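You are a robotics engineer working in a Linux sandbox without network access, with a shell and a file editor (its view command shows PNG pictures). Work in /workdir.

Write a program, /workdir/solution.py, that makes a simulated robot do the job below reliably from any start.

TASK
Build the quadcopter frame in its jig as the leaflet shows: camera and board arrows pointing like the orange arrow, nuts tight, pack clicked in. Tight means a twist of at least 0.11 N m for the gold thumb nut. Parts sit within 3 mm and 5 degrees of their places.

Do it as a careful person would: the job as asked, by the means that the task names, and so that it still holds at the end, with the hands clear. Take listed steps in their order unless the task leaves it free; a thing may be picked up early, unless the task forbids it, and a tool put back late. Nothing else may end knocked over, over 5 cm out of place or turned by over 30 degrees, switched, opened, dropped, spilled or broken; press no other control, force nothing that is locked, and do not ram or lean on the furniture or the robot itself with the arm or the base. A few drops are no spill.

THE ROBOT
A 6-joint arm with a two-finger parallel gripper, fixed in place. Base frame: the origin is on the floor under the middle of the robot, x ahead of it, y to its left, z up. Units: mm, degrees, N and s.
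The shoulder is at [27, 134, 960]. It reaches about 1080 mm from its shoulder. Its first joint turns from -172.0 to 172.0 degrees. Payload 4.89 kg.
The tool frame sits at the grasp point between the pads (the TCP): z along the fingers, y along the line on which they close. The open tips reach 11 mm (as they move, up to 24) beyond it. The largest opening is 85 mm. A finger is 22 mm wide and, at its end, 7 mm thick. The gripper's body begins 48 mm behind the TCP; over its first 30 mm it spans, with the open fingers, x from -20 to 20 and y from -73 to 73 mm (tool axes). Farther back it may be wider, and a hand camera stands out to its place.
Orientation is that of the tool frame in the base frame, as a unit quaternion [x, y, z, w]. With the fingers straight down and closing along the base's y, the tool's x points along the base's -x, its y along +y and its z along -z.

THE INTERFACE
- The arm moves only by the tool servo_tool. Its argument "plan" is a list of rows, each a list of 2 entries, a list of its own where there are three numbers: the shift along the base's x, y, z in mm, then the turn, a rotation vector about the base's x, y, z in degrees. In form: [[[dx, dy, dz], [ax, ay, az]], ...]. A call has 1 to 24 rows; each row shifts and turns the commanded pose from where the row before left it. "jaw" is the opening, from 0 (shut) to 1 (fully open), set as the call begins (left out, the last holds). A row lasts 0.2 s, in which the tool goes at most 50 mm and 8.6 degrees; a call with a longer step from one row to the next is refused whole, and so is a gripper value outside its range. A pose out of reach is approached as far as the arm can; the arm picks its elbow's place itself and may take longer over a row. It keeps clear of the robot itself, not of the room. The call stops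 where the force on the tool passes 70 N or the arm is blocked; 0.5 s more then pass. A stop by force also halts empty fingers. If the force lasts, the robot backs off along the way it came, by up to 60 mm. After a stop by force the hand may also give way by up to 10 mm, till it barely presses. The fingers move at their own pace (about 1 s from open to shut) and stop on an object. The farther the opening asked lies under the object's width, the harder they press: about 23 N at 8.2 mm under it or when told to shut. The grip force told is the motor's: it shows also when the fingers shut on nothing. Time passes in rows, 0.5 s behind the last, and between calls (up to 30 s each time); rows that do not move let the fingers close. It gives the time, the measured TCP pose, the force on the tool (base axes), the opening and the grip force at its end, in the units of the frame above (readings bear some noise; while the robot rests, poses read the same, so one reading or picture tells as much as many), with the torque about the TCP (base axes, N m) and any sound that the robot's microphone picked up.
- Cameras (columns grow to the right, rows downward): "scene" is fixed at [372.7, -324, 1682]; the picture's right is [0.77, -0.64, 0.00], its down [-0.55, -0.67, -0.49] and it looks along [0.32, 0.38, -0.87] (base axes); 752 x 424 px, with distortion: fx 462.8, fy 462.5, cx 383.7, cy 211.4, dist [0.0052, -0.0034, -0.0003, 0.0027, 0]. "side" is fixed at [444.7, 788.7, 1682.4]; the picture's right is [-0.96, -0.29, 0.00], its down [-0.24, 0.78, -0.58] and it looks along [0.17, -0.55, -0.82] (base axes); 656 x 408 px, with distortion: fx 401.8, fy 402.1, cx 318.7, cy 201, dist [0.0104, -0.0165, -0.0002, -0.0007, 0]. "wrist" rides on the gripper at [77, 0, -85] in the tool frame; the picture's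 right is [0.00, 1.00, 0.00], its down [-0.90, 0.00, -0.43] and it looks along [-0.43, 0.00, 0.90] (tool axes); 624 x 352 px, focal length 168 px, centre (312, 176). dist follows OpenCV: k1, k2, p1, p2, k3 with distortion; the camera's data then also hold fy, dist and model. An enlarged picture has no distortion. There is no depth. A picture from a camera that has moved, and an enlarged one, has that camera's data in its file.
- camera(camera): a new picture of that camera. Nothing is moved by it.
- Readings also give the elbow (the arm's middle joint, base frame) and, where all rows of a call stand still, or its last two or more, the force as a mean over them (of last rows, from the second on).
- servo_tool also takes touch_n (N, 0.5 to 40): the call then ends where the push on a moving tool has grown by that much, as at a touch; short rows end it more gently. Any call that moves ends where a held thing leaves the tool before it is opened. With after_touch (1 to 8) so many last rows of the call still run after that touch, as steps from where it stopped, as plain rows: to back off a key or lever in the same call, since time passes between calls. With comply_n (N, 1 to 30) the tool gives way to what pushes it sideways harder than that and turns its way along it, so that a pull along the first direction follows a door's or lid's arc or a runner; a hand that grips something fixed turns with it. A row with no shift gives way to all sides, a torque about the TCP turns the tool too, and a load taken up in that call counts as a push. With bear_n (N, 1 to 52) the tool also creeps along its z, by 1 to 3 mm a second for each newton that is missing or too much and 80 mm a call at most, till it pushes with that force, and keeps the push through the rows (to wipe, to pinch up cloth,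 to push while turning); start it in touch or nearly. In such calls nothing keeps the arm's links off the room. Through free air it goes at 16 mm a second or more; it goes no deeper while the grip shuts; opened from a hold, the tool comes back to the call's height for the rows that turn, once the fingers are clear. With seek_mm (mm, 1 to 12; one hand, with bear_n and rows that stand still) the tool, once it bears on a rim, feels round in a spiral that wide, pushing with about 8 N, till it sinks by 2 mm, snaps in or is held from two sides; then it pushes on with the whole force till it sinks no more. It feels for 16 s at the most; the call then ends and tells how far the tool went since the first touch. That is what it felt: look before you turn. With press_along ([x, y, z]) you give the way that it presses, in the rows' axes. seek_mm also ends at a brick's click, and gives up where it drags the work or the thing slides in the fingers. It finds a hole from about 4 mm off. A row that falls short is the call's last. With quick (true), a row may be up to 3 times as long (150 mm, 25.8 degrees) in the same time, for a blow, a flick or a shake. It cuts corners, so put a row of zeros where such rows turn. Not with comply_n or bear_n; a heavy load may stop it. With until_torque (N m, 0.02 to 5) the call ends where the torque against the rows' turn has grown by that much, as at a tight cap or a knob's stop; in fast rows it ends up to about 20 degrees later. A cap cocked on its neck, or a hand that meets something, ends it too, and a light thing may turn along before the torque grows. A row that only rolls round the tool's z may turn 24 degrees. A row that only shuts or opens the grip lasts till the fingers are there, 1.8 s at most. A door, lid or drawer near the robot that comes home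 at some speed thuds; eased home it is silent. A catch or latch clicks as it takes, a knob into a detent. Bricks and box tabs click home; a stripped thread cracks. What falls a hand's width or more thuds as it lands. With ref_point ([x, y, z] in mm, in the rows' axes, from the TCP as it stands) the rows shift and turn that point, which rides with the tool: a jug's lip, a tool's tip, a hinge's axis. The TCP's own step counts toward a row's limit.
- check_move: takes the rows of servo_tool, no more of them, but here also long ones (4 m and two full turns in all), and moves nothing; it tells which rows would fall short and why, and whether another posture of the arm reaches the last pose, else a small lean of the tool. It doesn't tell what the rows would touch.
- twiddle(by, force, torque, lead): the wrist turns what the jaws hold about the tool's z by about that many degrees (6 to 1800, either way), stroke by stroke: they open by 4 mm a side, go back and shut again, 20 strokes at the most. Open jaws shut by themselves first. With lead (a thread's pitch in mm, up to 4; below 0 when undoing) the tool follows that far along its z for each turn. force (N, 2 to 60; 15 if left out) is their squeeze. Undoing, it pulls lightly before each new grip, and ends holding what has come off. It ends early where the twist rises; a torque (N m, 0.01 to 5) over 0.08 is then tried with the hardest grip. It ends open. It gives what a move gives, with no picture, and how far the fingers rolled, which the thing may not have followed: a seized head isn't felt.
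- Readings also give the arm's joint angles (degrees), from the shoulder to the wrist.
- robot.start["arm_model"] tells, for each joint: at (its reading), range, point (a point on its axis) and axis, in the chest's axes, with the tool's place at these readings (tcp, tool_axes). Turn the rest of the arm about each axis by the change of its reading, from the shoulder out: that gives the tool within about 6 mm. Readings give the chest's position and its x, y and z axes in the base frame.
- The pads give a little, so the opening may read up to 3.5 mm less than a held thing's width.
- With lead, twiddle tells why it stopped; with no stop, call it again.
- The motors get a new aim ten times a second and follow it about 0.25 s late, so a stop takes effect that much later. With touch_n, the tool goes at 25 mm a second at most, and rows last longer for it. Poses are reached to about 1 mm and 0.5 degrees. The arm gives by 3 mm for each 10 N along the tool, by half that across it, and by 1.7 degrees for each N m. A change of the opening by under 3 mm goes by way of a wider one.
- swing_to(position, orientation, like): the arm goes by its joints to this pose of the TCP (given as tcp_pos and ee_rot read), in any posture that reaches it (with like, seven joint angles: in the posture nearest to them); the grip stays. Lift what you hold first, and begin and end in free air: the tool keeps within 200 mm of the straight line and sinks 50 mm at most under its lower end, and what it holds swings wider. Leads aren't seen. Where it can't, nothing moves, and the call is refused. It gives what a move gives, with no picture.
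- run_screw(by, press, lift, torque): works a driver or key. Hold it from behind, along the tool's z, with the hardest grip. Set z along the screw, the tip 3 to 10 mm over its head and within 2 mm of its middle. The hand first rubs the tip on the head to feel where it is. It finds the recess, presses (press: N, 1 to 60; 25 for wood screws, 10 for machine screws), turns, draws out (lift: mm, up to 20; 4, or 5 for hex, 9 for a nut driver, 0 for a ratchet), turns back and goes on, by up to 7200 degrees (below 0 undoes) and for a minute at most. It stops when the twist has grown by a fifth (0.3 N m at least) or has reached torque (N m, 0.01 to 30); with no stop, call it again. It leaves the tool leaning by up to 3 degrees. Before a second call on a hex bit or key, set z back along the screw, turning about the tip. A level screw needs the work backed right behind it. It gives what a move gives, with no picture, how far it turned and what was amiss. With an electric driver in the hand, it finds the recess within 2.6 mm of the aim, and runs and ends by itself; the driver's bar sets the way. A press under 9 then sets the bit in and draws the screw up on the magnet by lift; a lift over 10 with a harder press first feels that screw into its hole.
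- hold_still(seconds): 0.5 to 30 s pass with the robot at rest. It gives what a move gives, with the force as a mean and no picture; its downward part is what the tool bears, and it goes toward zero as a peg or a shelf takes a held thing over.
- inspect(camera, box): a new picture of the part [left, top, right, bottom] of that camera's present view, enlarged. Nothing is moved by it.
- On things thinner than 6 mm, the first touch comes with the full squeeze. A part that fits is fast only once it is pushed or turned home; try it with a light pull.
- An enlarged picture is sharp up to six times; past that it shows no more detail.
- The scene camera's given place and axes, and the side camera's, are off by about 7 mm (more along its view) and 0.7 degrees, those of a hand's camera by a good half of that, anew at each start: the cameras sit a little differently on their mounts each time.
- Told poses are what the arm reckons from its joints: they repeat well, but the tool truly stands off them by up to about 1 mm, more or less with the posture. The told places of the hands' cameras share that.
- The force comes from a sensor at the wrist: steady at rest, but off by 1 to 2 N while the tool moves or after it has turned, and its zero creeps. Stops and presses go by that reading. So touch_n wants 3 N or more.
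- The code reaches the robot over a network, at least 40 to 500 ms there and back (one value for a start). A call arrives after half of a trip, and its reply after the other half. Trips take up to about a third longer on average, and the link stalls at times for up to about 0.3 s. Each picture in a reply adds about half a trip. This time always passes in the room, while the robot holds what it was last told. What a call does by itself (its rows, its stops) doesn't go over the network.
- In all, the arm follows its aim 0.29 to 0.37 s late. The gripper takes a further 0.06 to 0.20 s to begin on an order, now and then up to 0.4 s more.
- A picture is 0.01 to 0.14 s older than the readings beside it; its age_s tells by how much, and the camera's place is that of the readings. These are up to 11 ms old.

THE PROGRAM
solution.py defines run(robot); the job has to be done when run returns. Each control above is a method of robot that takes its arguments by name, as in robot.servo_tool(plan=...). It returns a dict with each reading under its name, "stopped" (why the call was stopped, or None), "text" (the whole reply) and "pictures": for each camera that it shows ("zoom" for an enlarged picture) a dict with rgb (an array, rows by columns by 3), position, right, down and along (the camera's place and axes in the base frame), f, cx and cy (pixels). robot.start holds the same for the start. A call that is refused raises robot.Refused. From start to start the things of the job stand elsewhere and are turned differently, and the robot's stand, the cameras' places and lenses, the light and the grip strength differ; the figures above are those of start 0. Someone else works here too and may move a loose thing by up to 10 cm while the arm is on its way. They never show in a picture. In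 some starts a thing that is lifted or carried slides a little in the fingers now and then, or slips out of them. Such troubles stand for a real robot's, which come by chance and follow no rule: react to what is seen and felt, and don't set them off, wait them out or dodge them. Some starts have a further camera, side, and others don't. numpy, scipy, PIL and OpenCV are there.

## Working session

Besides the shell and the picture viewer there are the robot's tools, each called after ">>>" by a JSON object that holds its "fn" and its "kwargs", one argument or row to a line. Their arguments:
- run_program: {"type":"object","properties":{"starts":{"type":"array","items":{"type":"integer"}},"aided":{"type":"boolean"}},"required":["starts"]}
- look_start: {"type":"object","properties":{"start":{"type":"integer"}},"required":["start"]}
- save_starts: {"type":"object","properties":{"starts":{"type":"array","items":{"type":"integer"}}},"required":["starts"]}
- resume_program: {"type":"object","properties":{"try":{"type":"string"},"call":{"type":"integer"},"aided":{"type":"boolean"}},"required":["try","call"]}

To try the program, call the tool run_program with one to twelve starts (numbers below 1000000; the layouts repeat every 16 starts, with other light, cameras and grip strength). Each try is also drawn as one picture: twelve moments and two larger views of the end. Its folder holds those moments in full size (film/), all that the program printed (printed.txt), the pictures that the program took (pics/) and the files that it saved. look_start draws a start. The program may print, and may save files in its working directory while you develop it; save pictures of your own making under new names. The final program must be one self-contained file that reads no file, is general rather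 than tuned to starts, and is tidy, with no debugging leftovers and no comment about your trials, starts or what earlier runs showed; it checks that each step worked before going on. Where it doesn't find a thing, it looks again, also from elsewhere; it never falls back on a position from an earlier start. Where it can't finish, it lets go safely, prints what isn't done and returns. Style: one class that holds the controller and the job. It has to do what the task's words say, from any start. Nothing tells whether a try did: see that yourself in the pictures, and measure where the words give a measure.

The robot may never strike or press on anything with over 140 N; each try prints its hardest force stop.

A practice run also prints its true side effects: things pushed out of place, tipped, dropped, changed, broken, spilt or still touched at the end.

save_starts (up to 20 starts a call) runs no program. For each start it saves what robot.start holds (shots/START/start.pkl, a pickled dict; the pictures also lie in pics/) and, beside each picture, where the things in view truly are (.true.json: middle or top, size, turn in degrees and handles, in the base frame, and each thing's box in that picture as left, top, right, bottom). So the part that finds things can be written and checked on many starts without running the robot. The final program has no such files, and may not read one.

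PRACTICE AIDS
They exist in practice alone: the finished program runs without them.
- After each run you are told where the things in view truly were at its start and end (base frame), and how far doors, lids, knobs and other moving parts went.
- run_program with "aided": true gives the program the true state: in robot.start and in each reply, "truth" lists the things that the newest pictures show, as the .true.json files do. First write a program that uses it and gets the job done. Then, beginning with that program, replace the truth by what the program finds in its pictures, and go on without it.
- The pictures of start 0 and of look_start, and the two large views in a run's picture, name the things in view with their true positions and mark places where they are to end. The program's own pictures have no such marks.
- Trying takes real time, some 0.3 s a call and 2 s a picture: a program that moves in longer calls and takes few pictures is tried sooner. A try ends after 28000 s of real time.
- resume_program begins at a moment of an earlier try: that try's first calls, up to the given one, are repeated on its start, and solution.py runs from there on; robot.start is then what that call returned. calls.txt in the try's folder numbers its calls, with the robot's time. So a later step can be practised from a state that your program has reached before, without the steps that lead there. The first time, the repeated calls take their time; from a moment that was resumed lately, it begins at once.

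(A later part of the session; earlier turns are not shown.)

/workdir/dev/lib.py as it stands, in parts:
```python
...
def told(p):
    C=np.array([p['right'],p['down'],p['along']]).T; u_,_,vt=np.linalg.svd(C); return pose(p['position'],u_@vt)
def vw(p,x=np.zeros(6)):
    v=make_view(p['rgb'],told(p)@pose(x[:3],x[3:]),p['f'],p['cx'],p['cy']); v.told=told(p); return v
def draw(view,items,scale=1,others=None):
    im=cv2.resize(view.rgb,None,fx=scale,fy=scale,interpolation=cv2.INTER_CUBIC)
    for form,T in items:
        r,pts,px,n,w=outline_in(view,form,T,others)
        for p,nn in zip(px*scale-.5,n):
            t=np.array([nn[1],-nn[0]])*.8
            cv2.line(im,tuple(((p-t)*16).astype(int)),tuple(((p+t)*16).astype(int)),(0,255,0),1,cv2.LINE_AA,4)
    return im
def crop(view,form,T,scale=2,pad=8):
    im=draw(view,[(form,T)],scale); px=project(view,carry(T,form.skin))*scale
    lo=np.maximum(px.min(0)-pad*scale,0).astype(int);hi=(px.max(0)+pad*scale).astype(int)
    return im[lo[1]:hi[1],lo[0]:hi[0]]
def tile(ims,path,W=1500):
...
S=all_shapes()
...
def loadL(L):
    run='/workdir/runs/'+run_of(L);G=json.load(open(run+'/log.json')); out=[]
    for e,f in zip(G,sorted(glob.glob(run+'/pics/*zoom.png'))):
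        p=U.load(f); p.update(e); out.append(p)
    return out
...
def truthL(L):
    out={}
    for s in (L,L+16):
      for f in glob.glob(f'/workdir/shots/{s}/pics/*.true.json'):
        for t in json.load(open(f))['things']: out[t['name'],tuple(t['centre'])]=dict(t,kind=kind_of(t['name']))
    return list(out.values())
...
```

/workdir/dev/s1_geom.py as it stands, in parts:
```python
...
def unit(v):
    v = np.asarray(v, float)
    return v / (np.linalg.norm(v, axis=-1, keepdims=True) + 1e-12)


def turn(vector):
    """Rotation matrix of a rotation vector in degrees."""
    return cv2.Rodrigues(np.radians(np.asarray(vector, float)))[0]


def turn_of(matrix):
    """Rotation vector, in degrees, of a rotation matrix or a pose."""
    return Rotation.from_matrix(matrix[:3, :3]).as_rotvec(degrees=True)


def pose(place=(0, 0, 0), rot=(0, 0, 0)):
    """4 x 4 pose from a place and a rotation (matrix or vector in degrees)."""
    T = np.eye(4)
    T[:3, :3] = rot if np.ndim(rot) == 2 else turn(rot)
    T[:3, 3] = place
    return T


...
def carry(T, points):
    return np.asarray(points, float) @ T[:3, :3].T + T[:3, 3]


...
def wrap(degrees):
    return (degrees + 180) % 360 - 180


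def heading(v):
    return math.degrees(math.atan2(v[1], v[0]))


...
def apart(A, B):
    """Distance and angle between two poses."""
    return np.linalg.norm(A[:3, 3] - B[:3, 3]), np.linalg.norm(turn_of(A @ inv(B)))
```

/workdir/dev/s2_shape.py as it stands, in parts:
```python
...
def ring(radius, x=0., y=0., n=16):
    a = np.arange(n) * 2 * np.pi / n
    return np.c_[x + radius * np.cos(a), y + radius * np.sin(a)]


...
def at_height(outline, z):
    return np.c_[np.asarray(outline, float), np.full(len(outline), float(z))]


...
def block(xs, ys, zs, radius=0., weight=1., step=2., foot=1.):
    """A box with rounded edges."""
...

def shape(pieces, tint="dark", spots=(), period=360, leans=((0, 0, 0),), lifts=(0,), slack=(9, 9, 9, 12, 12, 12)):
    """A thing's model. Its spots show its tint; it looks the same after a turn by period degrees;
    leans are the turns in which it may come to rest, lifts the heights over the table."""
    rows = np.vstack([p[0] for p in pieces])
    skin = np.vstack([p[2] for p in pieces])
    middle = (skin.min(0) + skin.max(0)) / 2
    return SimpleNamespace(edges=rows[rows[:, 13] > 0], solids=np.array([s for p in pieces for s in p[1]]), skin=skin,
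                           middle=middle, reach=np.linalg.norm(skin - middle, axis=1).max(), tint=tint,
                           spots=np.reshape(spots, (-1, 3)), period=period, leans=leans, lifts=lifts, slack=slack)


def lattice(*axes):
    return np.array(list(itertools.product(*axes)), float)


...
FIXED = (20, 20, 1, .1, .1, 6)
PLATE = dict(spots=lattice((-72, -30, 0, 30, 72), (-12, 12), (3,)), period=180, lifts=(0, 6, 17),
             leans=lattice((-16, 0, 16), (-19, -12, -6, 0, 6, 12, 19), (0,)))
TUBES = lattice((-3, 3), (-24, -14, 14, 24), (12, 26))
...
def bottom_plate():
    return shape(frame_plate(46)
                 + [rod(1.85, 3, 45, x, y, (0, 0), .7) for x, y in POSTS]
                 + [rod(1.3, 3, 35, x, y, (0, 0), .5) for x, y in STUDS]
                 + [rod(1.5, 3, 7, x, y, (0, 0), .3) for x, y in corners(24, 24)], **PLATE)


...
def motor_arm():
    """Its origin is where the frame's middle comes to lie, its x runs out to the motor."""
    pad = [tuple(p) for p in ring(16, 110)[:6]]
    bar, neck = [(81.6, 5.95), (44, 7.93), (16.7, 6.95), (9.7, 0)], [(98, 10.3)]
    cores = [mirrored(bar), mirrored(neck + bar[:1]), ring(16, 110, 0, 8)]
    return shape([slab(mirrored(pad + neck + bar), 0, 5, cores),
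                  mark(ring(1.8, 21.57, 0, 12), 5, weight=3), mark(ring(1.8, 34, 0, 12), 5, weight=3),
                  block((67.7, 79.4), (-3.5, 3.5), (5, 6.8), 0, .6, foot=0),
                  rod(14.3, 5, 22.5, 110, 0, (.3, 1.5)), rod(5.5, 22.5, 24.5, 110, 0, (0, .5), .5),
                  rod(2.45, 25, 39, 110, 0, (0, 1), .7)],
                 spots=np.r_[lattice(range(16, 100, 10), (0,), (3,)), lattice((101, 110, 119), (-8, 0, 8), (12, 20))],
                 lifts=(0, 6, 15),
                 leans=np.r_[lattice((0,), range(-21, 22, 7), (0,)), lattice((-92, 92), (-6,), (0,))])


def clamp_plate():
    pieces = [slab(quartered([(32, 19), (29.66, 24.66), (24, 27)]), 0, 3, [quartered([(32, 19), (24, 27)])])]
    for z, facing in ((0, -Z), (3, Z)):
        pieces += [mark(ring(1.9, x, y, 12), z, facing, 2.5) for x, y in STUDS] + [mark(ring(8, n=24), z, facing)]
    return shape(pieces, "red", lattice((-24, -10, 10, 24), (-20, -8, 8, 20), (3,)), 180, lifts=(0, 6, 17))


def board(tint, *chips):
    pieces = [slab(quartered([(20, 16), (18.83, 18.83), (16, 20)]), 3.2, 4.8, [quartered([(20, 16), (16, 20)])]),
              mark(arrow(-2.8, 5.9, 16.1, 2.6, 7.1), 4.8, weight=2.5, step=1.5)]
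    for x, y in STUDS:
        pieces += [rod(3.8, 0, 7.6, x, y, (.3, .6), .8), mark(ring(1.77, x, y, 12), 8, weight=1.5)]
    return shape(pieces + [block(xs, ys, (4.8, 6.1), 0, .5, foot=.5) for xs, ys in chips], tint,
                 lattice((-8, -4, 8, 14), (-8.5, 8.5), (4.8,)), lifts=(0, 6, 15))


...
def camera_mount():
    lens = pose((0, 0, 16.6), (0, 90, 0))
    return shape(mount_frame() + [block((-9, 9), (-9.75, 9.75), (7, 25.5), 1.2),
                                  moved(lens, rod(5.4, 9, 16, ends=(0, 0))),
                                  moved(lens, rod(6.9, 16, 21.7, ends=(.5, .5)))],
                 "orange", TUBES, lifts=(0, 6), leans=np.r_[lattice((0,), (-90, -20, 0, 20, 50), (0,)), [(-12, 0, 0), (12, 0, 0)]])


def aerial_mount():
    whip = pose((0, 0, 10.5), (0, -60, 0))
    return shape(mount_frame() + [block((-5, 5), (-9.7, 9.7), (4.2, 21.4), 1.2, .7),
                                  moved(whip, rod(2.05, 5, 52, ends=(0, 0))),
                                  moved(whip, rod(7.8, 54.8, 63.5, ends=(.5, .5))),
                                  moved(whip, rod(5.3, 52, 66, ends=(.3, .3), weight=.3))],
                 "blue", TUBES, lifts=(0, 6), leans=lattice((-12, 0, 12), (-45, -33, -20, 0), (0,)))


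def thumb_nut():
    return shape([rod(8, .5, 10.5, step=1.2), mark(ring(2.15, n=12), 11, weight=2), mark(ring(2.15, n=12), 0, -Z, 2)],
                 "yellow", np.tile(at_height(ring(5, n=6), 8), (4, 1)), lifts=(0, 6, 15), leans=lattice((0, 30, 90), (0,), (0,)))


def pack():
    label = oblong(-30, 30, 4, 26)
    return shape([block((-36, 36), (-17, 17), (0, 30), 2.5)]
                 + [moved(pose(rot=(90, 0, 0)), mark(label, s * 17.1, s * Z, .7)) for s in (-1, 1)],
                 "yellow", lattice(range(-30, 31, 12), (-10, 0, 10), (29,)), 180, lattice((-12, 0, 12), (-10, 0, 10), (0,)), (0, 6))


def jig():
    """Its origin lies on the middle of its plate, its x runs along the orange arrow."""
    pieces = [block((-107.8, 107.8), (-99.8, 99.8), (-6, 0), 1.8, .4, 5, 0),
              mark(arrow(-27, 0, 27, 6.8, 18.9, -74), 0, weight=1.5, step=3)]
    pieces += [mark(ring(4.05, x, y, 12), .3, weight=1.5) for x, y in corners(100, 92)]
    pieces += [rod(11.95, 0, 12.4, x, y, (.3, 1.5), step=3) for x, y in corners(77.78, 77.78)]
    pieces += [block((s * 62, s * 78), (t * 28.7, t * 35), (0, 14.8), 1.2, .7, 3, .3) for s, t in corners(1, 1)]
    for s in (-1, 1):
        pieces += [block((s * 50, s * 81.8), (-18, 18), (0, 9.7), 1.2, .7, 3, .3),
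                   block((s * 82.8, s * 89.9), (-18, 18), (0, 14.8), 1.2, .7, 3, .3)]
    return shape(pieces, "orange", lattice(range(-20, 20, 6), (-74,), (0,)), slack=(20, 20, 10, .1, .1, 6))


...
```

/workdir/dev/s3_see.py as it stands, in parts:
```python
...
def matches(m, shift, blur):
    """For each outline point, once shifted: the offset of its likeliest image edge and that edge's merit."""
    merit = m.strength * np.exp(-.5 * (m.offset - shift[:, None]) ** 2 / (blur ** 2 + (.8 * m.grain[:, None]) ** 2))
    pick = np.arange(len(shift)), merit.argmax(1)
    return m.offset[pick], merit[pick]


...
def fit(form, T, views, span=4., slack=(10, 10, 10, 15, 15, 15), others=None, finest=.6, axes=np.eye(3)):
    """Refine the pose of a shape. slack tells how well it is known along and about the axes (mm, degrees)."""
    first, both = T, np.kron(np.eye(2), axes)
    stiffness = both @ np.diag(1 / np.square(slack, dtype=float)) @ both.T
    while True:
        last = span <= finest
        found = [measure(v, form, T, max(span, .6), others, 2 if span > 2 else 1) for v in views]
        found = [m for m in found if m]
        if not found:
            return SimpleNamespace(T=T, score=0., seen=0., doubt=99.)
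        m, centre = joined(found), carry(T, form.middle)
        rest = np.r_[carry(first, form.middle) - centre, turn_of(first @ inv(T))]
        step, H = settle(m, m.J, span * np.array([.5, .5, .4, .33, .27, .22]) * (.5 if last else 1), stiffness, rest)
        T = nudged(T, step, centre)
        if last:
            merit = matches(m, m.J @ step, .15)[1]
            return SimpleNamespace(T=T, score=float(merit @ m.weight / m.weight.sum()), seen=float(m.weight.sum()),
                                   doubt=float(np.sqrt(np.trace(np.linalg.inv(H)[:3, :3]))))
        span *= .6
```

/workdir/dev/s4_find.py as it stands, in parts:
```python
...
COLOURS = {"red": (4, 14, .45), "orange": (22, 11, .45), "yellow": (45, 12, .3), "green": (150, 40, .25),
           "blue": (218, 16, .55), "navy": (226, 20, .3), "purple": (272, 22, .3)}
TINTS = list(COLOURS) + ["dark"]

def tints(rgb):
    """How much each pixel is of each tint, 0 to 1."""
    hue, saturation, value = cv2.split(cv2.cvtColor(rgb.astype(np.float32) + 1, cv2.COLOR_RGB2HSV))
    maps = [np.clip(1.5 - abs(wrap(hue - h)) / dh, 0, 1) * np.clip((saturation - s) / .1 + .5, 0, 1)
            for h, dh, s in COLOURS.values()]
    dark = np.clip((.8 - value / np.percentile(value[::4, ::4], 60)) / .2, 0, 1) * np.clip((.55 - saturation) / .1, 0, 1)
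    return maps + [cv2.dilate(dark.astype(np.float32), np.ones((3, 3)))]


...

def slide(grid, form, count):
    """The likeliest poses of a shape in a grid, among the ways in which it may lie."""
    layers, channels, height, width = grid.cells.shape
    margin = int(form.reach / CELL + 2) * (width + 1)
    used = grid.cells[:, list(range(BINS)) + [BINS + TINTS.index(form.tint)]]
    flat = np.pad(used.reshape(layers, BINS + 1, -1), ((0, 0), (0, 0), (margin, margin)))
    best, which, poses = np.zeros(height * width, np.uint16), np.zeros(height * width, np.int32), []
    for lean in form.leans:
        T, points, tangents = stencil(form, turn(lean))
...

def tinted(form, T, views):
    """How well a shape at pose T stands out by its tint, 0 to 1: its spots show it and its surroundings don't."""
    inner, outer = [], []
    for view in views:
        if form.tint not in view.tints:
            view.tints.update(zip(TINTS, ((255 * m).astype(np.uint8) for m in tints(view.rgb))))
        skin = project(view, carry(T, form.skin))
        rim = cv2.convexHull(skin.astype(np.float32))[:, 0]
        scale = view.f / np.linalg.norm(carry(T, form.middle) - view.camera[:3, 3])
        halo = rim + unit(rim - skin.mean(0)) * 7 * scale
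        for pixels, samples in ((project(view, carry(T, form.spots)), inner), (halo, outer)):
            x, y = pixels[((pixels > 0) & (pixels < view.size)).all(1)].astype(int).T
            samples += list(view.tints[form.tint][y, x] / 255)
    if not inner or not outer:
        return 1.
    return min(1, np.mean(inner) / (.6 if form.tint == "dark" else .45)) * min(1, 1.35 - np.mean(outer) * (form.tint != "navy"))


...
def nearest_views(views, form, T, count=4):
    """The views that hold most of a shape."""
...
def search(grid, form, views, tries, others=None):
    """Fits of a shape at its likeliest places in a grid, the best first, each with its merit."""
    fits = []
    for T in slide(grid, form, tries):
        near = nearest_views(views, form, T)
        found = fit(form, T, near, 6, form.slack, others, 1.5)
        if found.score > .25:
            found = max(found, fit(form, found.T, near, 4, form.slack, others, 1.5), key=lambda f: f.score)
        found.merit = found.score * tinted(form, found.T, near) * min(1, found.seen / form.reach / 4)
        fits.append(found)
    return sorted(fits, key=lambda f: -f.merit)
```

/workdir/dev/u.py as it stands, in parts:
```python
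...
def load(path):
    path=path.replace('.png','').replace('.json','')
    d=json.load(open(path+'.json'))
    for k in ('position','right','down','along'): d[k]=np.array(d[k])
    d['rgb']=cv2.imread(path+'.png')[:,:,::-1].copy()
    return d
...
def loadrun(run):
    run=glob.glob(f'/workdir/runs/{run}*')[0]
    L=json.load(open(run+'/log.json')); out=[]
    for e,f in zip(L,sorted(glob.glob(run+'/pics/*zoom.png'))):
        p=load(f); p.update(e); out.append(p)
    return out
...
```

```bash
cd /workdir/dev; cat > t9.py <<'E'
exec(open('/workdir/dev/lib.py').read())
C=pickle.load(open('calibs.pkl','rb'));GT={};ims=[]
for L in range(16):
    x,T=C[L];V=[vw(p,x) for p in loadL(L) if p['tag'] in('survey','jig0')];f=S['arm'];GT[L]=[];s=f'{L}: '
    W=pickle.load(open(f'world{L}.pkl','rb'));A=[t for k,t in W if k=='arm']
    for t in truthL(L):
        if t['kind']!='arm': continue
        F=[]
        for d in range(0,360,30) if t['tilt']>1 else [0]:
            R=turn(t['tilt']*(turn(d*Z)@X));R=turn((t['yaw']-heading(R[:,0]))*Z)@R
            if t['tilt']>80: R=turn((t['yaw']+d//30%2*0)*Z)@turn((92*(1 if d<180 else -1),0,0))@turn((0,0,(d%180/30-2.5)*3*1))
            T0=pose(t['centre']-R@f.middle,R);near=nearest_views(V,f,T0);r=fit(f,T0,near,4,(2,2,2,8,8,8),finest=1.5);r.near=near;F.append((r.score,d,r))
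        sc,d,r=max(F);GT[L].append(r.T);ok=min(apart(r.T,a)[0] for a in A)<5
        u=r.T[2,:3]
        s+=f" {'' if ok else '*'}{sc*100:.0f} tint{tinted(f,r.T,r.near):.1f} p{np.degrees(np.arcsin(-u[0])):.0f} r{np.degrees(np.arctan2(u[1],u[2])):.0f} low{carry(r.T,f.skin)[:,2].min()-740:.0f} |"
        if not ok: ims.append(crop(r.near[0],f,r.T,2))
    for a in A:
        if min(apart(g,a)[0] for g in GT[L])>30 and L<10: ims.append(255-crop(nearest_views(V,f,a)[0],f,a,1.5)*0+0 if 0 else crop(nearest_views(V,f,a)[0],f,a,1.2))
    print(s)
pickle.dump(GT,open('gtarms.pkl','wb'));tile(ims,'/tmp/v.png')
E
python t9.py
```

```text
0:  *50 tint0.8 p-0 r-1 low15 | 67 tint1.0 p0 r-1 low-0 | *58 tint1.0 p12 r-1 low-1 | 54 tint1.0 p-0 r0 low5 |
1:  *57 tint1.0 p-4 r-29 low4 | 62 tint1.0 p-0 r0 low-2 | 55 tint1.0 p-1 r-0 low5 | 58 tint1.0 p-3 r5 low-1 | *57 tint1.0 p-4 r-29 low4 | 58 tint1.0 p-3 r5 low-1 |
2:  *60 tint0.8 p14 r-5 low6 | *53 tint0.7 p0 r-1 low6 | 58 tint1.0 p0 r0 low6 | *51 tint1.0 p6 r1 low6 |
3:  55 tint1.0 p0 r0 low-1 | 63 tint1.0 p-6 r92 low-1 | 57 tint0.8 p-0 r-0 low5 | 45 tint1.0 p-2 r22 low5 |
4:  76 tint1.0 p0 r1 low-0 | *56 tint0.6 p-2 r22 low6 | 60 tint1.0 p6 r1 low6 | 59 tint1.0 p1 r13 low1 |
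5:  72 tint1.0 p6 r10 low-1 | 65 tint1.0 p-0 r-1 low6 | 57 tint1.0 p-0 r1 low16 | *64 tint0.8 p-3 r-3 low0 |
6:  66 tint1.0 p0 r-1 low-0 | 57 tint1.0 p-0 r1 low6 | 62 tint0.9 p0 r0 low6 | 63 tint0.9 p-3 r-2 low0 |
7:  53 tint0.8 p-0 r0 low6 | *58 tint0.8 p-3 r19 low-1 | 75 tint1.0 p-6 r-93 low-1 | 64 tint1.0 p0 r1 low6 |
8:  54 tint1.0 p3 r1 low1 | 52 tint1.0 p-0 r0 low5 | *45 tint0.9 p-0 r0 low16 | 51 tint1.0 p4 r-21 low-1 |
9:  *57 tint0.8 p-6 r26 low1 | *52 tint1.0 p-1 r14 low-0 | 63 tint1.0 p13 r3 low6 | 68 tint1.0 p-0 r0 low6 |
10:  73 tint1.0 p-6 r93 low0 | 62 tint1.0 p0 r-0 low-1 | 67 tint1.0 p5 r1 low6 | *58 tint0.8 p1 r-27 low6 |
11:  66 tint1.0 p7 r2 low0 | 60 tint0.9 p9 r-3 low6 | *56 tint1.0 p8 r1 low3 | 59 tint0.9 p-0 r1 low6 |
12:  *57 tint0.6 p-0 r1 low16 | 70 tint1.0 p0 r-0 low0 | 73 tint1.0 p-5 r93 low0 | *56 tint0.7 p11 r8 low6 |
13:  62 tint0.8 p-0 r1 low16 | *57 tint0.6 p-0 r-0 low16 | 69 tint1.0 p-0 r-1 low6 | 67 tint1.0 p0 r-0 low6 |
14:  *51 tint0.9 p-0 r-1 low5 | *50 tint0.9 p-0 r0 low-1 | 53 tint1.0 p-0 r0 low-1 | 62 tint1.0 p-1 r13 low0 |
15:  64 tint1.0 p8 r-5 low-0 | 55 tint1.0 p-0 r0 low-1 | *56 tint0.7 p-6 r-3 low5 | *57 tint0.9 p0 r-19 low-0 |
```

View /tmp/v.png

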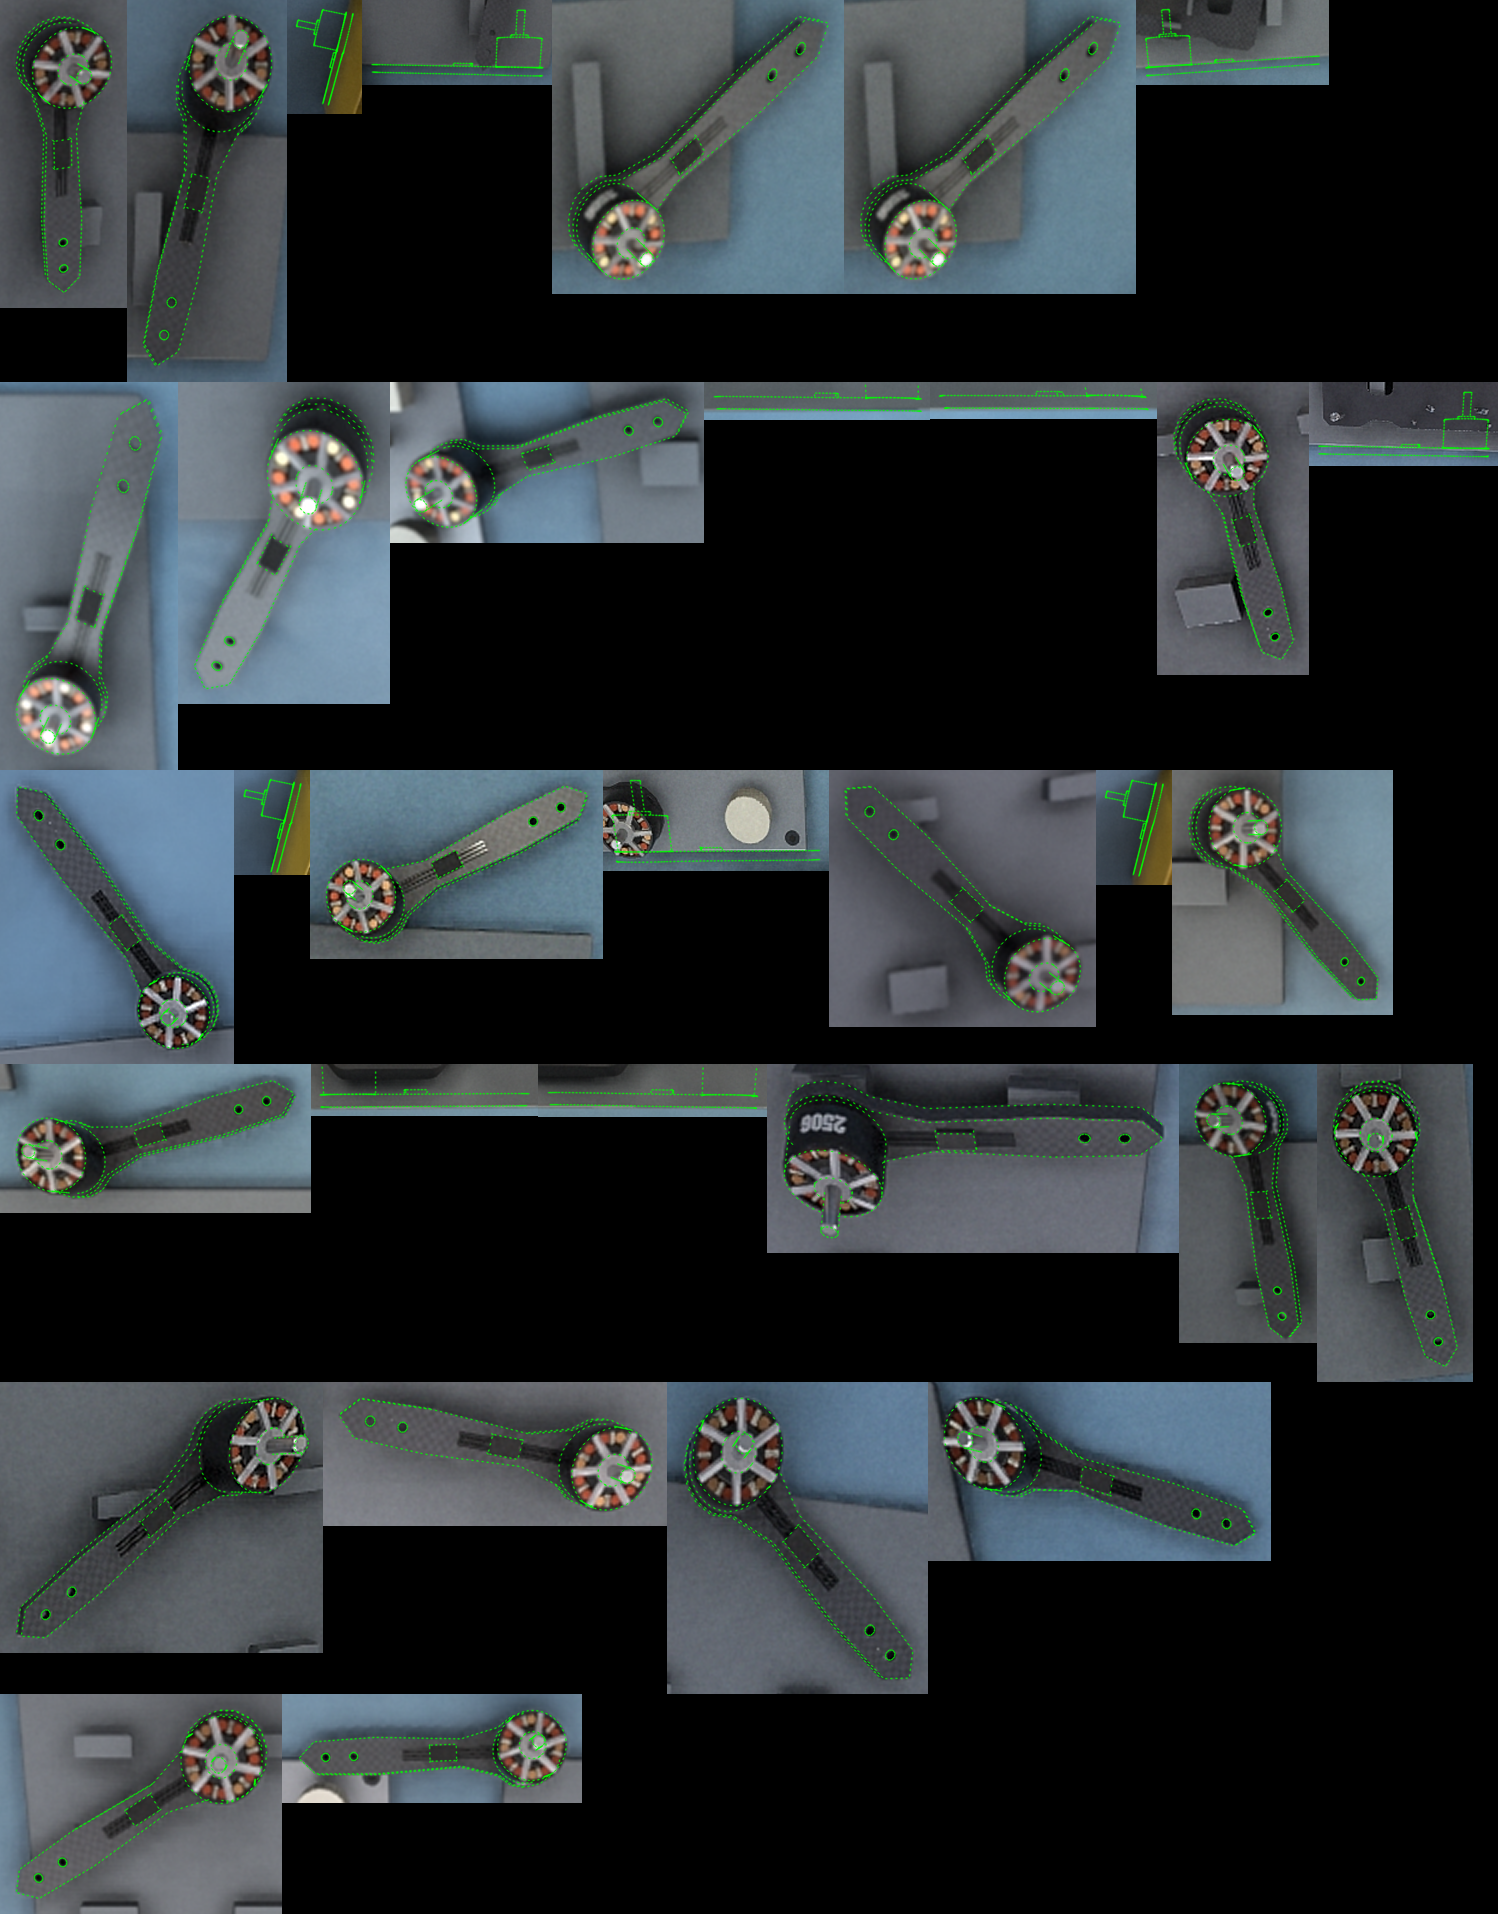

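```bash
cd /workdir/dev; python - <<'E'
import re
s=open('s2_shape.py').read()
i=s.index('def shape(');j=s.index('def lattice')
s=s[:i]+'''def way(tint="dark", spots=(), leans=((0, 0, 0),), lifts=(0,)):
    """How a thing may lie: the spots that then show its tint, its turns at rest, its heights over the table."""
    return SimpleNamespace(tint=tint, spots=np.reshape(spots, (-1, 3)), leans=leans, lifts=lifts)


def shape(pieces, *ways, period=360, slack=(9, 9, 9, 12, 12, 12)):
    """A thing's model. It looks the same after a turn by period degrees."""
    rows = np.vstack([p[0] for p in pieces])
    skin = np.vstack([p[2] for p in pieces])
    middle = (skin.min(0) + skin.max(0)) / 2
    return SimpleNamespace(edges=rows[rows[:, 13] > 0], solids=np.array([s for p in pieces for s in p[1]]), skin=skin,
                           middle=middle, reach=np.linalg.norm(skin - middle, axis=1).max(),
                           ways=ways or [way()], period=period, slack=slack)


'''+s[j:]
i=s.index('PLATE = dict');j=s.index('TUBES =')
s=s[:i]+'''PLATE = way("dark", lattice((-72, -30, 0, 30, 72), (-12, 12), (3,)),
            lattice((-28, -14, 0, 14, 28), (-19, -12, -6, 0, 6, 12, 19), (0,)), (0, 6, 17))
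'''+s[j:]
s=s.replace("**PLATE)","PLATE, period=180)")
i=s.index("spots=np.r_[lattice(range(16, 100, 10)");j=s.index("def clamp_plate")
s=s[:i]+'''way("copper", np.tile(at_height(ring(10, 110, n=8), 22), (2, 1)),
                     lattice((-24, 0, 24), (-12, -6, 0, 6, 12), (0,)), (0, 6, 15)),
                 way("dark", np.r_[lattice(range(16, 100, 10), (0,), (3,)), lattice((101, 110, 119), (-8, 0, 8), (10, 18))],
                     [turn_of(turn((0, a, 0)) @ turn((b, 0, 0))) for a in (-12, -6, 0) for b in (-93, 93)], (0, 6)))


'''+s[j:]
s=s.replace('''shape(pieces, "red", lattice((-24, -10, 10, 24), (-20, -8, 8, 20), (3,)), 180, lifts=(0, 6, 17))''','''shape(pieces, way("red", lattice((-24, -10, 10, 24), (-20, -8, 8, 20), (3,)), FLAT, (0, 6, 17)), period=180)''')
s=s.replace(''' tint,
                 lattice((-8, -4, 8, 14), (-8.5, 8.5), (4.8,)), lifts=(0, 6, 15))''','''
                 way(tint, lattice((-8, -4, 8, 14), (-8.5, 8.5), (4.8,)), FLAT, (0, 6, 15)))''')
s=s.replace("TUBES =","FLAT = [(0, 0, 0), (-15, 0, 0), (15, 0, 0), (0, -15, 0), (0, 15, 0)]\nTUBES =")
s=s.replace('''"orange", TUBES, lifts=(0, 6), leans=np.r_[lattice((0,), (-90, -20, 0, 20, 50), (0,)), [(-12, 0, 0), (12, 0, 0)]])''','''way("orange", TUBES, FLAT + [(0, a, 0) for a in (-90, -35, 45, 70)], (0, 6)))''')
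s=s.replace('''"blue", TUBES, lifts=(0, 6), leans=lattice((-12, 0, 12), (-45, -33, -20, 0), (0,)))''','''way("blue", TUBES, lattice((-12, 0, 12), (-45, -33, -20, 0), (0,)), (0, 6)))''')
s=s.replace('''"yellow", np.tile(at_height(ring(5, n=6), 8), (4, 1)), lifts=(0, 6, 15), leans=lattice((0, 30, 90), (0,), (0,)))''','''way("yellow", np.tile(at_height(ring(5, n=6), 8), (4, 1)), lattice((0, 30, 90), (0,), (0,)), (0, 6, 15)))''')
s=s.replace('''"yellow", lattice(range(-30, 31, 12), (-10, 0, 10), (29,)), 180, lattice((-12, 0, 12), (-10, 0, 10), (0,)), (0, 6))''','''way("yellow", lattice(range(-30, 31, 12), (-10, 0, 10), (29,)), FLAT, (0, 6)), period=180)''')
s=s.replace('''"orange", lattice(range(-20, 20, 6), (-74,), (0,)), slack''','''way("orange", lattice(range(-20, 20, 6), (-74,), (0,))), slack''')
open('s2_shape.py','w').write(s)
s=open('s4_find.py').read()
s=s.replace('TINTS = list(COLOURS) + ["dark"]','TINTS = list(COLOURS) + ["dark", "copper"]')
s=s.replace("    return maps + [cv2.dilate(dark.astype(np.float32), np.ones((3, 3)))]","""    copper = np.clip(1.5 - abs(wrap(hue - 20)) / 18, 0, 1) * np.clip((saturation - .25) / .15, 0, 1)
    return maps + [cv2.dilate(m.astype(np.float32), np.ones((n, n))) for m, n in ((dark, 3), (copper, 5))]""")
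s=s.replace("def slide(grid, form, count)","def slide(grid, form, how, count)").replace("def tinted(form, T, views)","def tinted(form, how, T, views)")
for a in ('tint','leans','spots','lifts'): s=s.replace('form.'+a,'how.'+a)
s=s.replace("""    for T in slide(grid, form, tries):
""","""    for how, T in [(how, T) for how in form.ways for T in slide(grid, form, how, tries)]:
""").replace("tinted(form, found.T, near)","tinted(form, how, found.T, near)").replace('(.6 if how.tint == "dark" else .45)','.5')
s=s.replace("min(1, 1.35 - np.mean(outer) * (how.tint != \"navy\"))","min(1, 1.25 - 1.25 * np.mean(outer) * (how.tint != \"navy\"))")
open('s4_find.py','w').write(s)
s=open('s3_see.py').read()
s=s.replace("""            merit = matches(m, m.J @ step, .15)[1]
            return SimpleNamespace(T=T, score=float(merit @ m.weight / m.weight.sum()), seen=float(m.weight.sum()),
""","""            merit = matches(m, m.J @ step, .15)[1]
            lengthwise = abs(form.edges[m.rows, 3]) > .8
            shares = [(merit[k] @ m.weight[k] + .3) / (m.weight[k].sum() + 1) for k in (lengthwise, ~lengthwise)]
            return SimpleNamespace(T=T, score=float(np.sqrt(np.prod(shares))), seen=float(m.weight.sum()),
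""")
open('s3_see.py','w').write(s)
E
sed -i 's/8+8\*n/8+4*n/' t8.py
export OMP_NUM_THREADS=1; python t8.py "range(0,8)" > /tmp/a.txt 2>&1 & python t8.py "range(8,16)" > /tmp/b.txt 2>&1; wait; cat /tmp/a.txt /tmp/b.txt | sed 's/leaflet.*plate tray/pt/; s/clamp [^ ]* //; s/green.*purple [^ ]* //'
```

```text
L0:  pt 28/26 blue 63/16 camera 53/0 aerial 60/12 clip 39/27 bottom 48/13 pack 86/18 arm 65 52 42 30!d6/27 nut 77 77 71 65/48 20s
L1:  pt 33/21 blue 51/24 camera 47/22 aerial 47/23 clip 32/11 bottom 27/12 pack 68/22 arm 60 56 50 50/25 nut 71 62!d5 55!d645 51/47!d2 19s
L2:  pt 40/21 blue 54/17 camera 50/4 aerial 45/7 clip 49/34 bottom 55/14 pack 65/21 arm 56 51!d338 50 49/48!d2 nut 73 69!d6 65 61/55 19s
L3:  pt 27/23 blue 53/18 camera 46/11 aerial 49/23 clip 38/17 bottom 28/13 pack 52/17 arm 55 42 36 27!d8/22 nut 71 63 54 44!d7/41 20s
L4:  pt 37/21 blue 60/28 camera 65/8 aerial 65/21 clip 41/20 bottom 31/13 pack 77/17 arm 72 59 54 50/31 nut 72 69 65 59/48 19s
L5:  pt 29/19 blue 67/20 camera 72/28 aerial 71/28 clip 34/23 bottom 42/14 pack 78/16 arm 65 60 60 53/37 nut 87 84 77 53!d630/22 20s
L6:  pt 41/19 blue 62/20 camera 68/11 aerial 65/35 clip 48/42 bottom 74/16 pack 73/18 arm 65 59 59 54/32 nut 85 79 78 52/39 19s
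L7:  pt 36/29 blue 64/15 camera 71/9 aerial 61/26 clip 67/30 bottom 52/20 pack 58/19 arm 62 53 53 47!d4/33 nut 80 78 65 60/56 20s
L8:  pt 28/19 blue 55/18 camera 57/3 aerial 59/15 clip 47/29 bottom 44/13 pack 66/39 arm 54 48 44 42/29 nut 81 64 64 54!d660/41!d1 20s
L9:  pt 43/27 blue 59/15 camera 55/10 aerial 59/17 clip 52/33 bottom 52/16 pack 71/20 arm 65 57 54 36/30 nut 63 62 44!d792 44/39!d4 20s
L10:  pt 36/29 blue 59/19 camera 72/0 aerial 72/18 clip 59/36 bottom 63/15 pack 58/16 arm 64 62 62 50/36 nut 84 70 51!d19 50/30 20s
L11:  pt 42/21 blue 66/23 camera 63/18 aerial 60/15 clip 41!d205/41!d1 bottom 31!d205/19 pack 62/19 arm 57 57 54 48/31 nut 83 76 72 66/53 20s
L12:  pt 42/27 blue 68/16 camera 73/0 aerial 72/23 clip 40/36 bottom 63/13 pack 75/22 arm 68 60!d4 51 50/30 nut 82 80 79 72/49 20s
L13:  pt 41/19 blue 66/29 camera 59/10 aerial 62/17 clip 63/29 bottom 53/18 pack 59/19 arm 65 62 53 49/33 nut 86 80 68 62!d3/53 20s
L14:  pt 38/29 blue 64/25 camera 59/40 aerial 55/21 clip 51/27 bottom 43/18 pack 72/39 arm 57 53 50 48/26 nut 77 68 59!d20 58!d7/56!d3 19s
L15:  pt 34/22 blue 65/17 camera 60/1 aerial 65/28 clip 54/17 bottom 25/12 pack 52/16 arm 59 54 53 52/31 nut 84 78 53 47!d587/44 20s
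```

```bash
cd /workdir/dev; python - <<'E'
s=open('s4_find.py').read()
s=s.replace("halo = rim + unit(rim - skin.mean(0)) * 7 * scale","halo = np.vstack([rim + unit(rim - skin.mean(0)) * out * scale for out in (6, 14)])")
s=s.replace('(how.tint != "navy")','(how.tint not in ("navy", "dark"))')
open('s4_find.py','w').write(s)
E
cat > t10.py <<'E'
exec(open('/workdir/dev/lib.py').read())
Q=U.loadrun('011');x=np.load('x11.npy')
def tip(w): return 24-13*((w-10)/75)**2
def boxes(w):
    t=tip(w);B=[]
    for s in (-1,1): B+=[block((-11,11),(s*w/2,s*(w/2+7.5)),(t-38,t)),block((-14,14),(s*w/2,s*(w/2+31)),(-48,t-34))]
    return shape(B+[block((-20,20),(-73,73),(-78,-48)),block((-45,45),(-45,45),(-240,-78)),block((60,95),(-20,20),(-125,-72)),block((-55,-35),(-20,20),(-100,-55))])
ims=[]
for p in [p for p in Q if p['tag']=='hand']:
    T=pose(p['tcp'],Rotation.from_quat(p['q']).as_matrix());ims.append(draw(vw(p),[(boxes(p['w']),T)],1.5)[:,150:-150])
for p in [p for p in Q if p['tag']=='jaw'][::2]:
    T=pose(p['tcp'],Rotation.from_quat(p['q']).as_matrix());ims.append(draw(vw(p,x),[(boxes(p['w']),T)],.7))
tile(ims,'/tmp/v.png',1400)
st=pickle.load(open('/workdir/shots/0/start.pkl','rb'));print([j['range'] for j in st['arm_model']['joints']] if 'joints' in st['arm_model'] else st['arm_model'])
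print(inv(pose(Q[0]['tcp'],Rotation.from_quat(Q[0]['q']).as_matrix()))@told(Q[0]))
E
python t10.py
```

```text
{'at': [13.69, -5.14, 0.0, 116.0, 110.86, 89.97, 13.73], 'range': [[-170.0, 170.0], [-95.0, 112.0], [0.0, 0.0], [2.0, 164.0], [-66.0, 273.0], [-170.0, 170.0], [-175.0, 175.0]], 'point': [[60.0, 0.0, 0.0], [27.3, 134.1, 0.0], [27.3, 134.1, 0.0], [21.4, -2.2, 423.3], [377.3, 84.5, 283.7], [347.2, 207.9, 283.7], [444.4, 231.6, 183.7]], 'axis': [[0.0, 0.0, 1.0], [-0.2367, 0.9716, 0.0], [0.0, 0.0, 0.0], [-0.2367, 0.9716, 0.0], [0.2367, -0.9716, 0.0], [-0.9716, -0.2367, 0.0], [-0.0001, 0.0005, -1.0]], 'slides': [False, False, False, False, False, False, False], 'tcp': [444.3, 231.7, 41.7], 'tool_axes': [[-1.0, 0.0007, 0.0001], [0.0007, 1.0, 0.0005], [-0.0001, 0.0005, -1.0]]}
[[  0.    -0.9   -0.43  77.4 ]
 [  1.     0.     0.     0.55]
 [  0.    -0.43   0.9  -84.6 ]
 [  0.     0.     0.     1.  ]]
```

View /tmp/v.png

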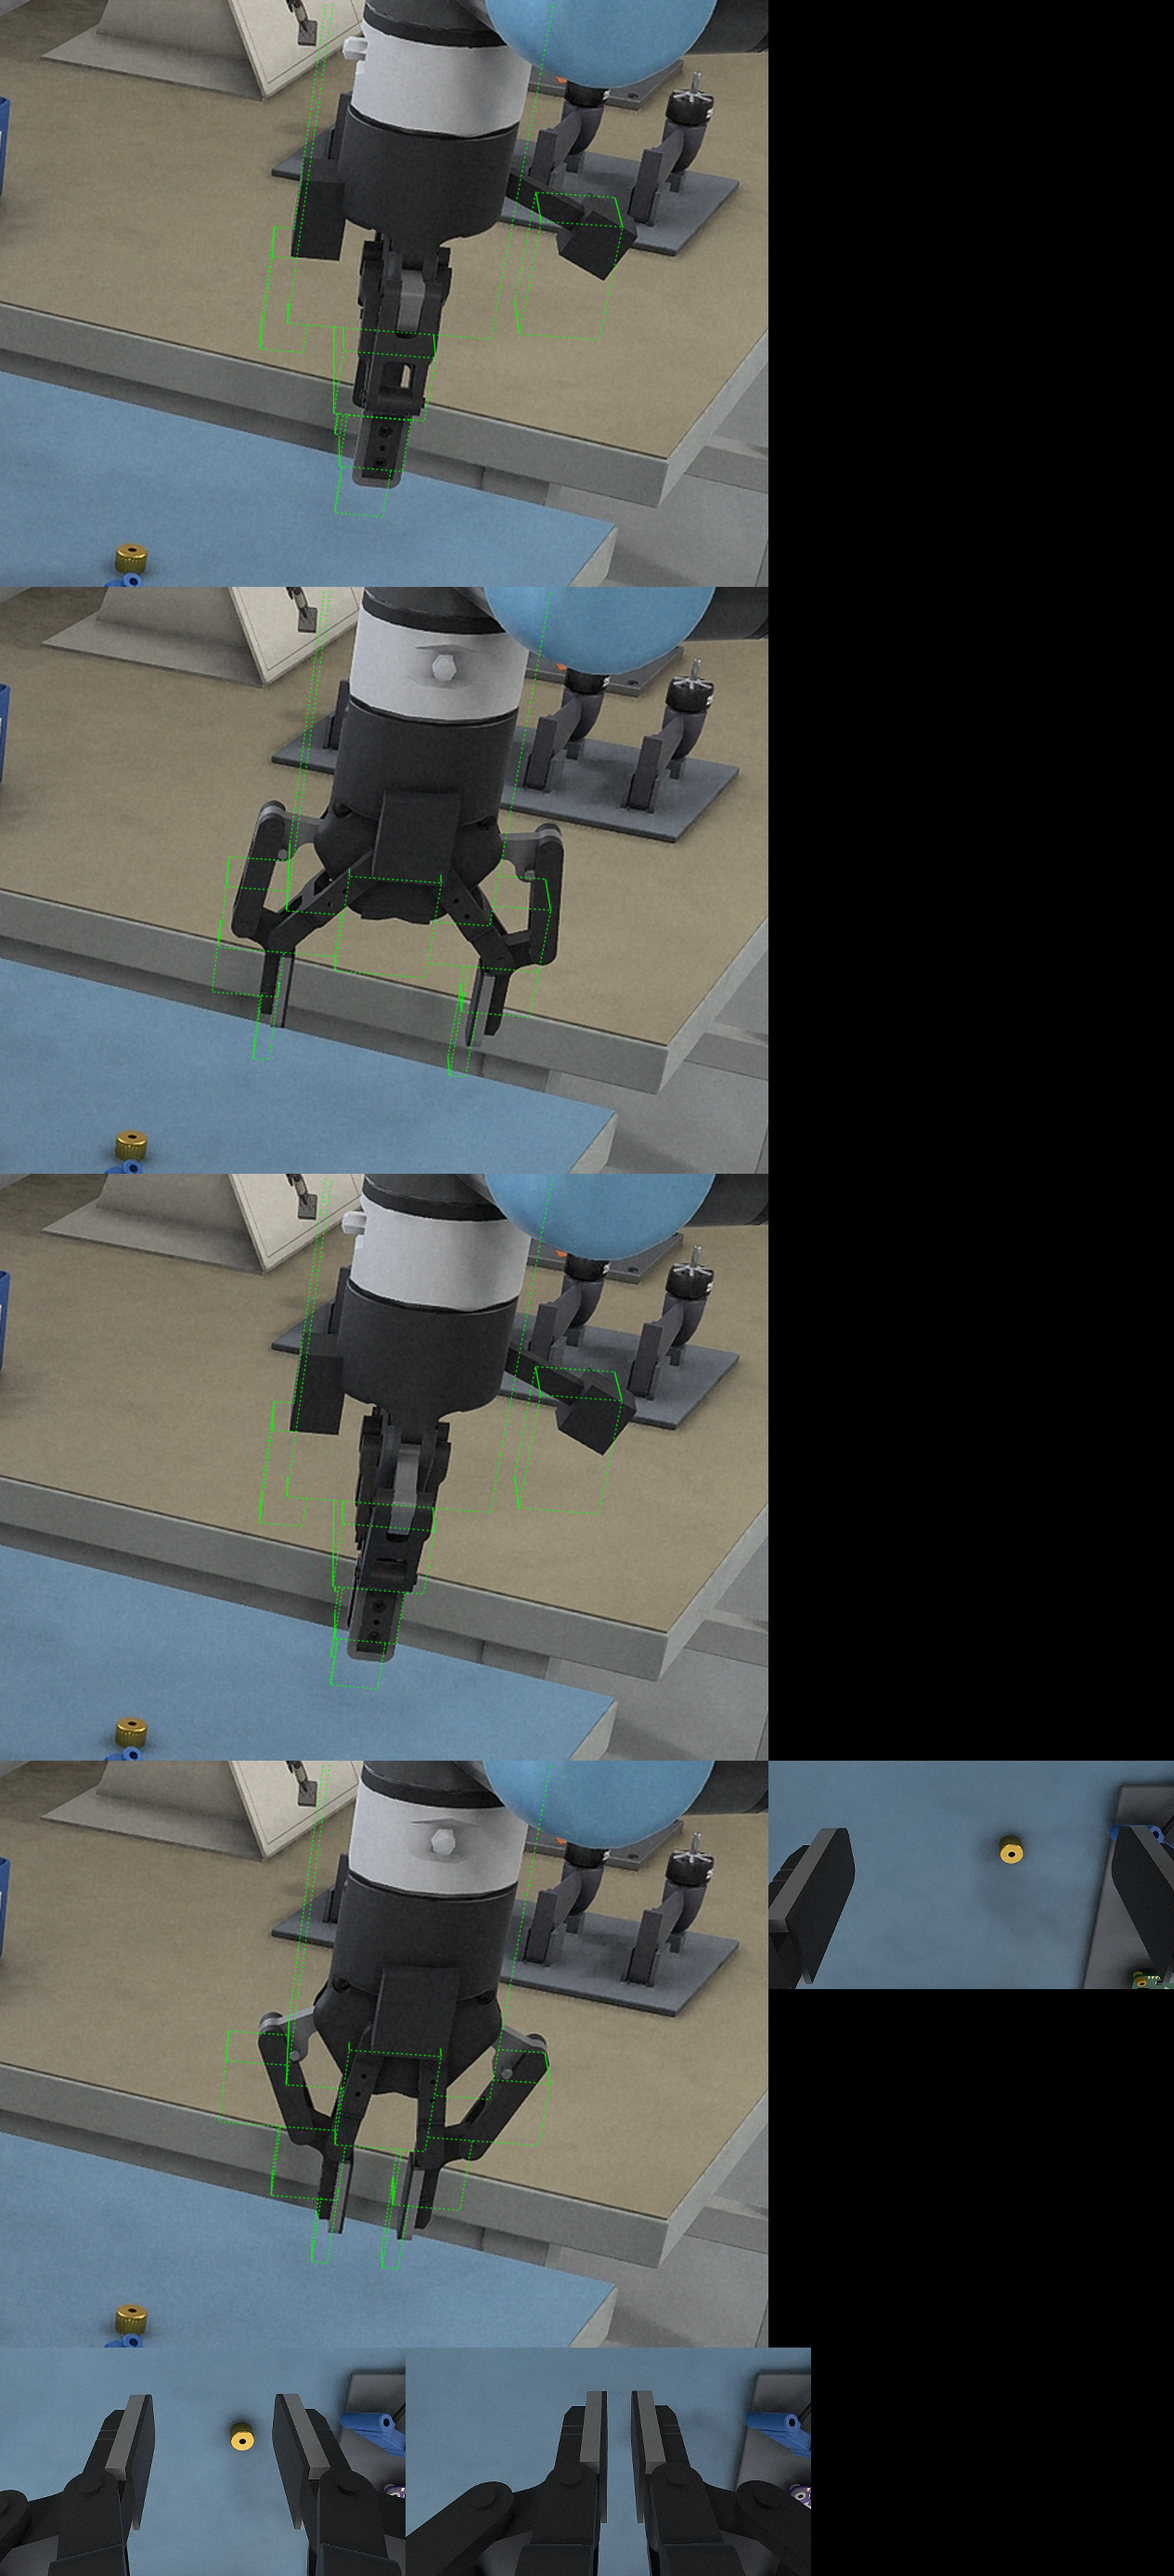

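```bash
cd /workdir/dev; cat > t10.py <<'E'
exec(open('/workdir/dev/lib.py').read())
Q=U.loadrun('011');x=np.load('x11.npy')
M=pose((77,0,-85),np.array([[0,1,0],[-.902,0,-.431],[-.431,0,.902]]).T)
def tip(w): return 24-13*((w-10)/75)**2
def fing(w,s):
    t=tip(w)
    return shape([block((-11,11),(s*w/2,s*(w/2+7)),(t-37.5,t)),block((-7.5,7.5),(s*(w/2+7),s*(w/2+13.5)),(t-37,t-5),weight=.3)])
ims=[]
print(np.mean([(inv(pose(q['tcp'],Rotation.from_quat(q['q']).as_matrix()))@told(q)) for q in Q if q['tag']!='hand'],0).round(4).tolist())
for p in [p for p in Q if p['tag']=='jaw']:
    T=told(p)@inv(M);v=vw(p,x);it=[]
    for s in (-1,1):
        f=fing(p['w'],s);r=fit(f,T,[v],2,(.5,2,2,.1,.1,.1),axes=T[:3,:3]);print(p['w'],s,r.score,(inv(T)@r.T)[:3,3]);it.append((f,T))
    ims.append(draw(v,it,1.1))
tile(ims[1:],'/tmp/v.png',1400)
E
python t10.py
```

```text
[[0.0003, -0.903, -0.4296, 77.0468], [1.0, 0.0002, 0.0003, 0.2332], [-0.0001, -0.4296, 0.903, -84.7701], [0.0, 0.0, 0.0, 1.0]]
85.2 -1 0.550474554895203 [-0.17 -0.04  0.53]
85.2 1 0.629230781494809 [0.04 0.2  0.38]
64.4 -1 0.5156474242180985 [-0.09  0.14  1.29]
64.4 1 0.586041184546097 [-0.07  0.11  1.21]
42.4 -1 0.5186173455814942 [-0.07  0.2   0.84]
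42.4 1 0.5529733286080061 [-0.01  0.1   1.11]
21.2 -1 0.5236437097090583 [-0.06  0.15 -0.15]
21.2 1 0.5373609076415956 [0.01 0.16 0.86]
8.5 -1 0.4776949134277117 [0.01 0.5  0.8 ]
8.5 1 0.5751542008106116 [0.02 0.13 0.76]
```

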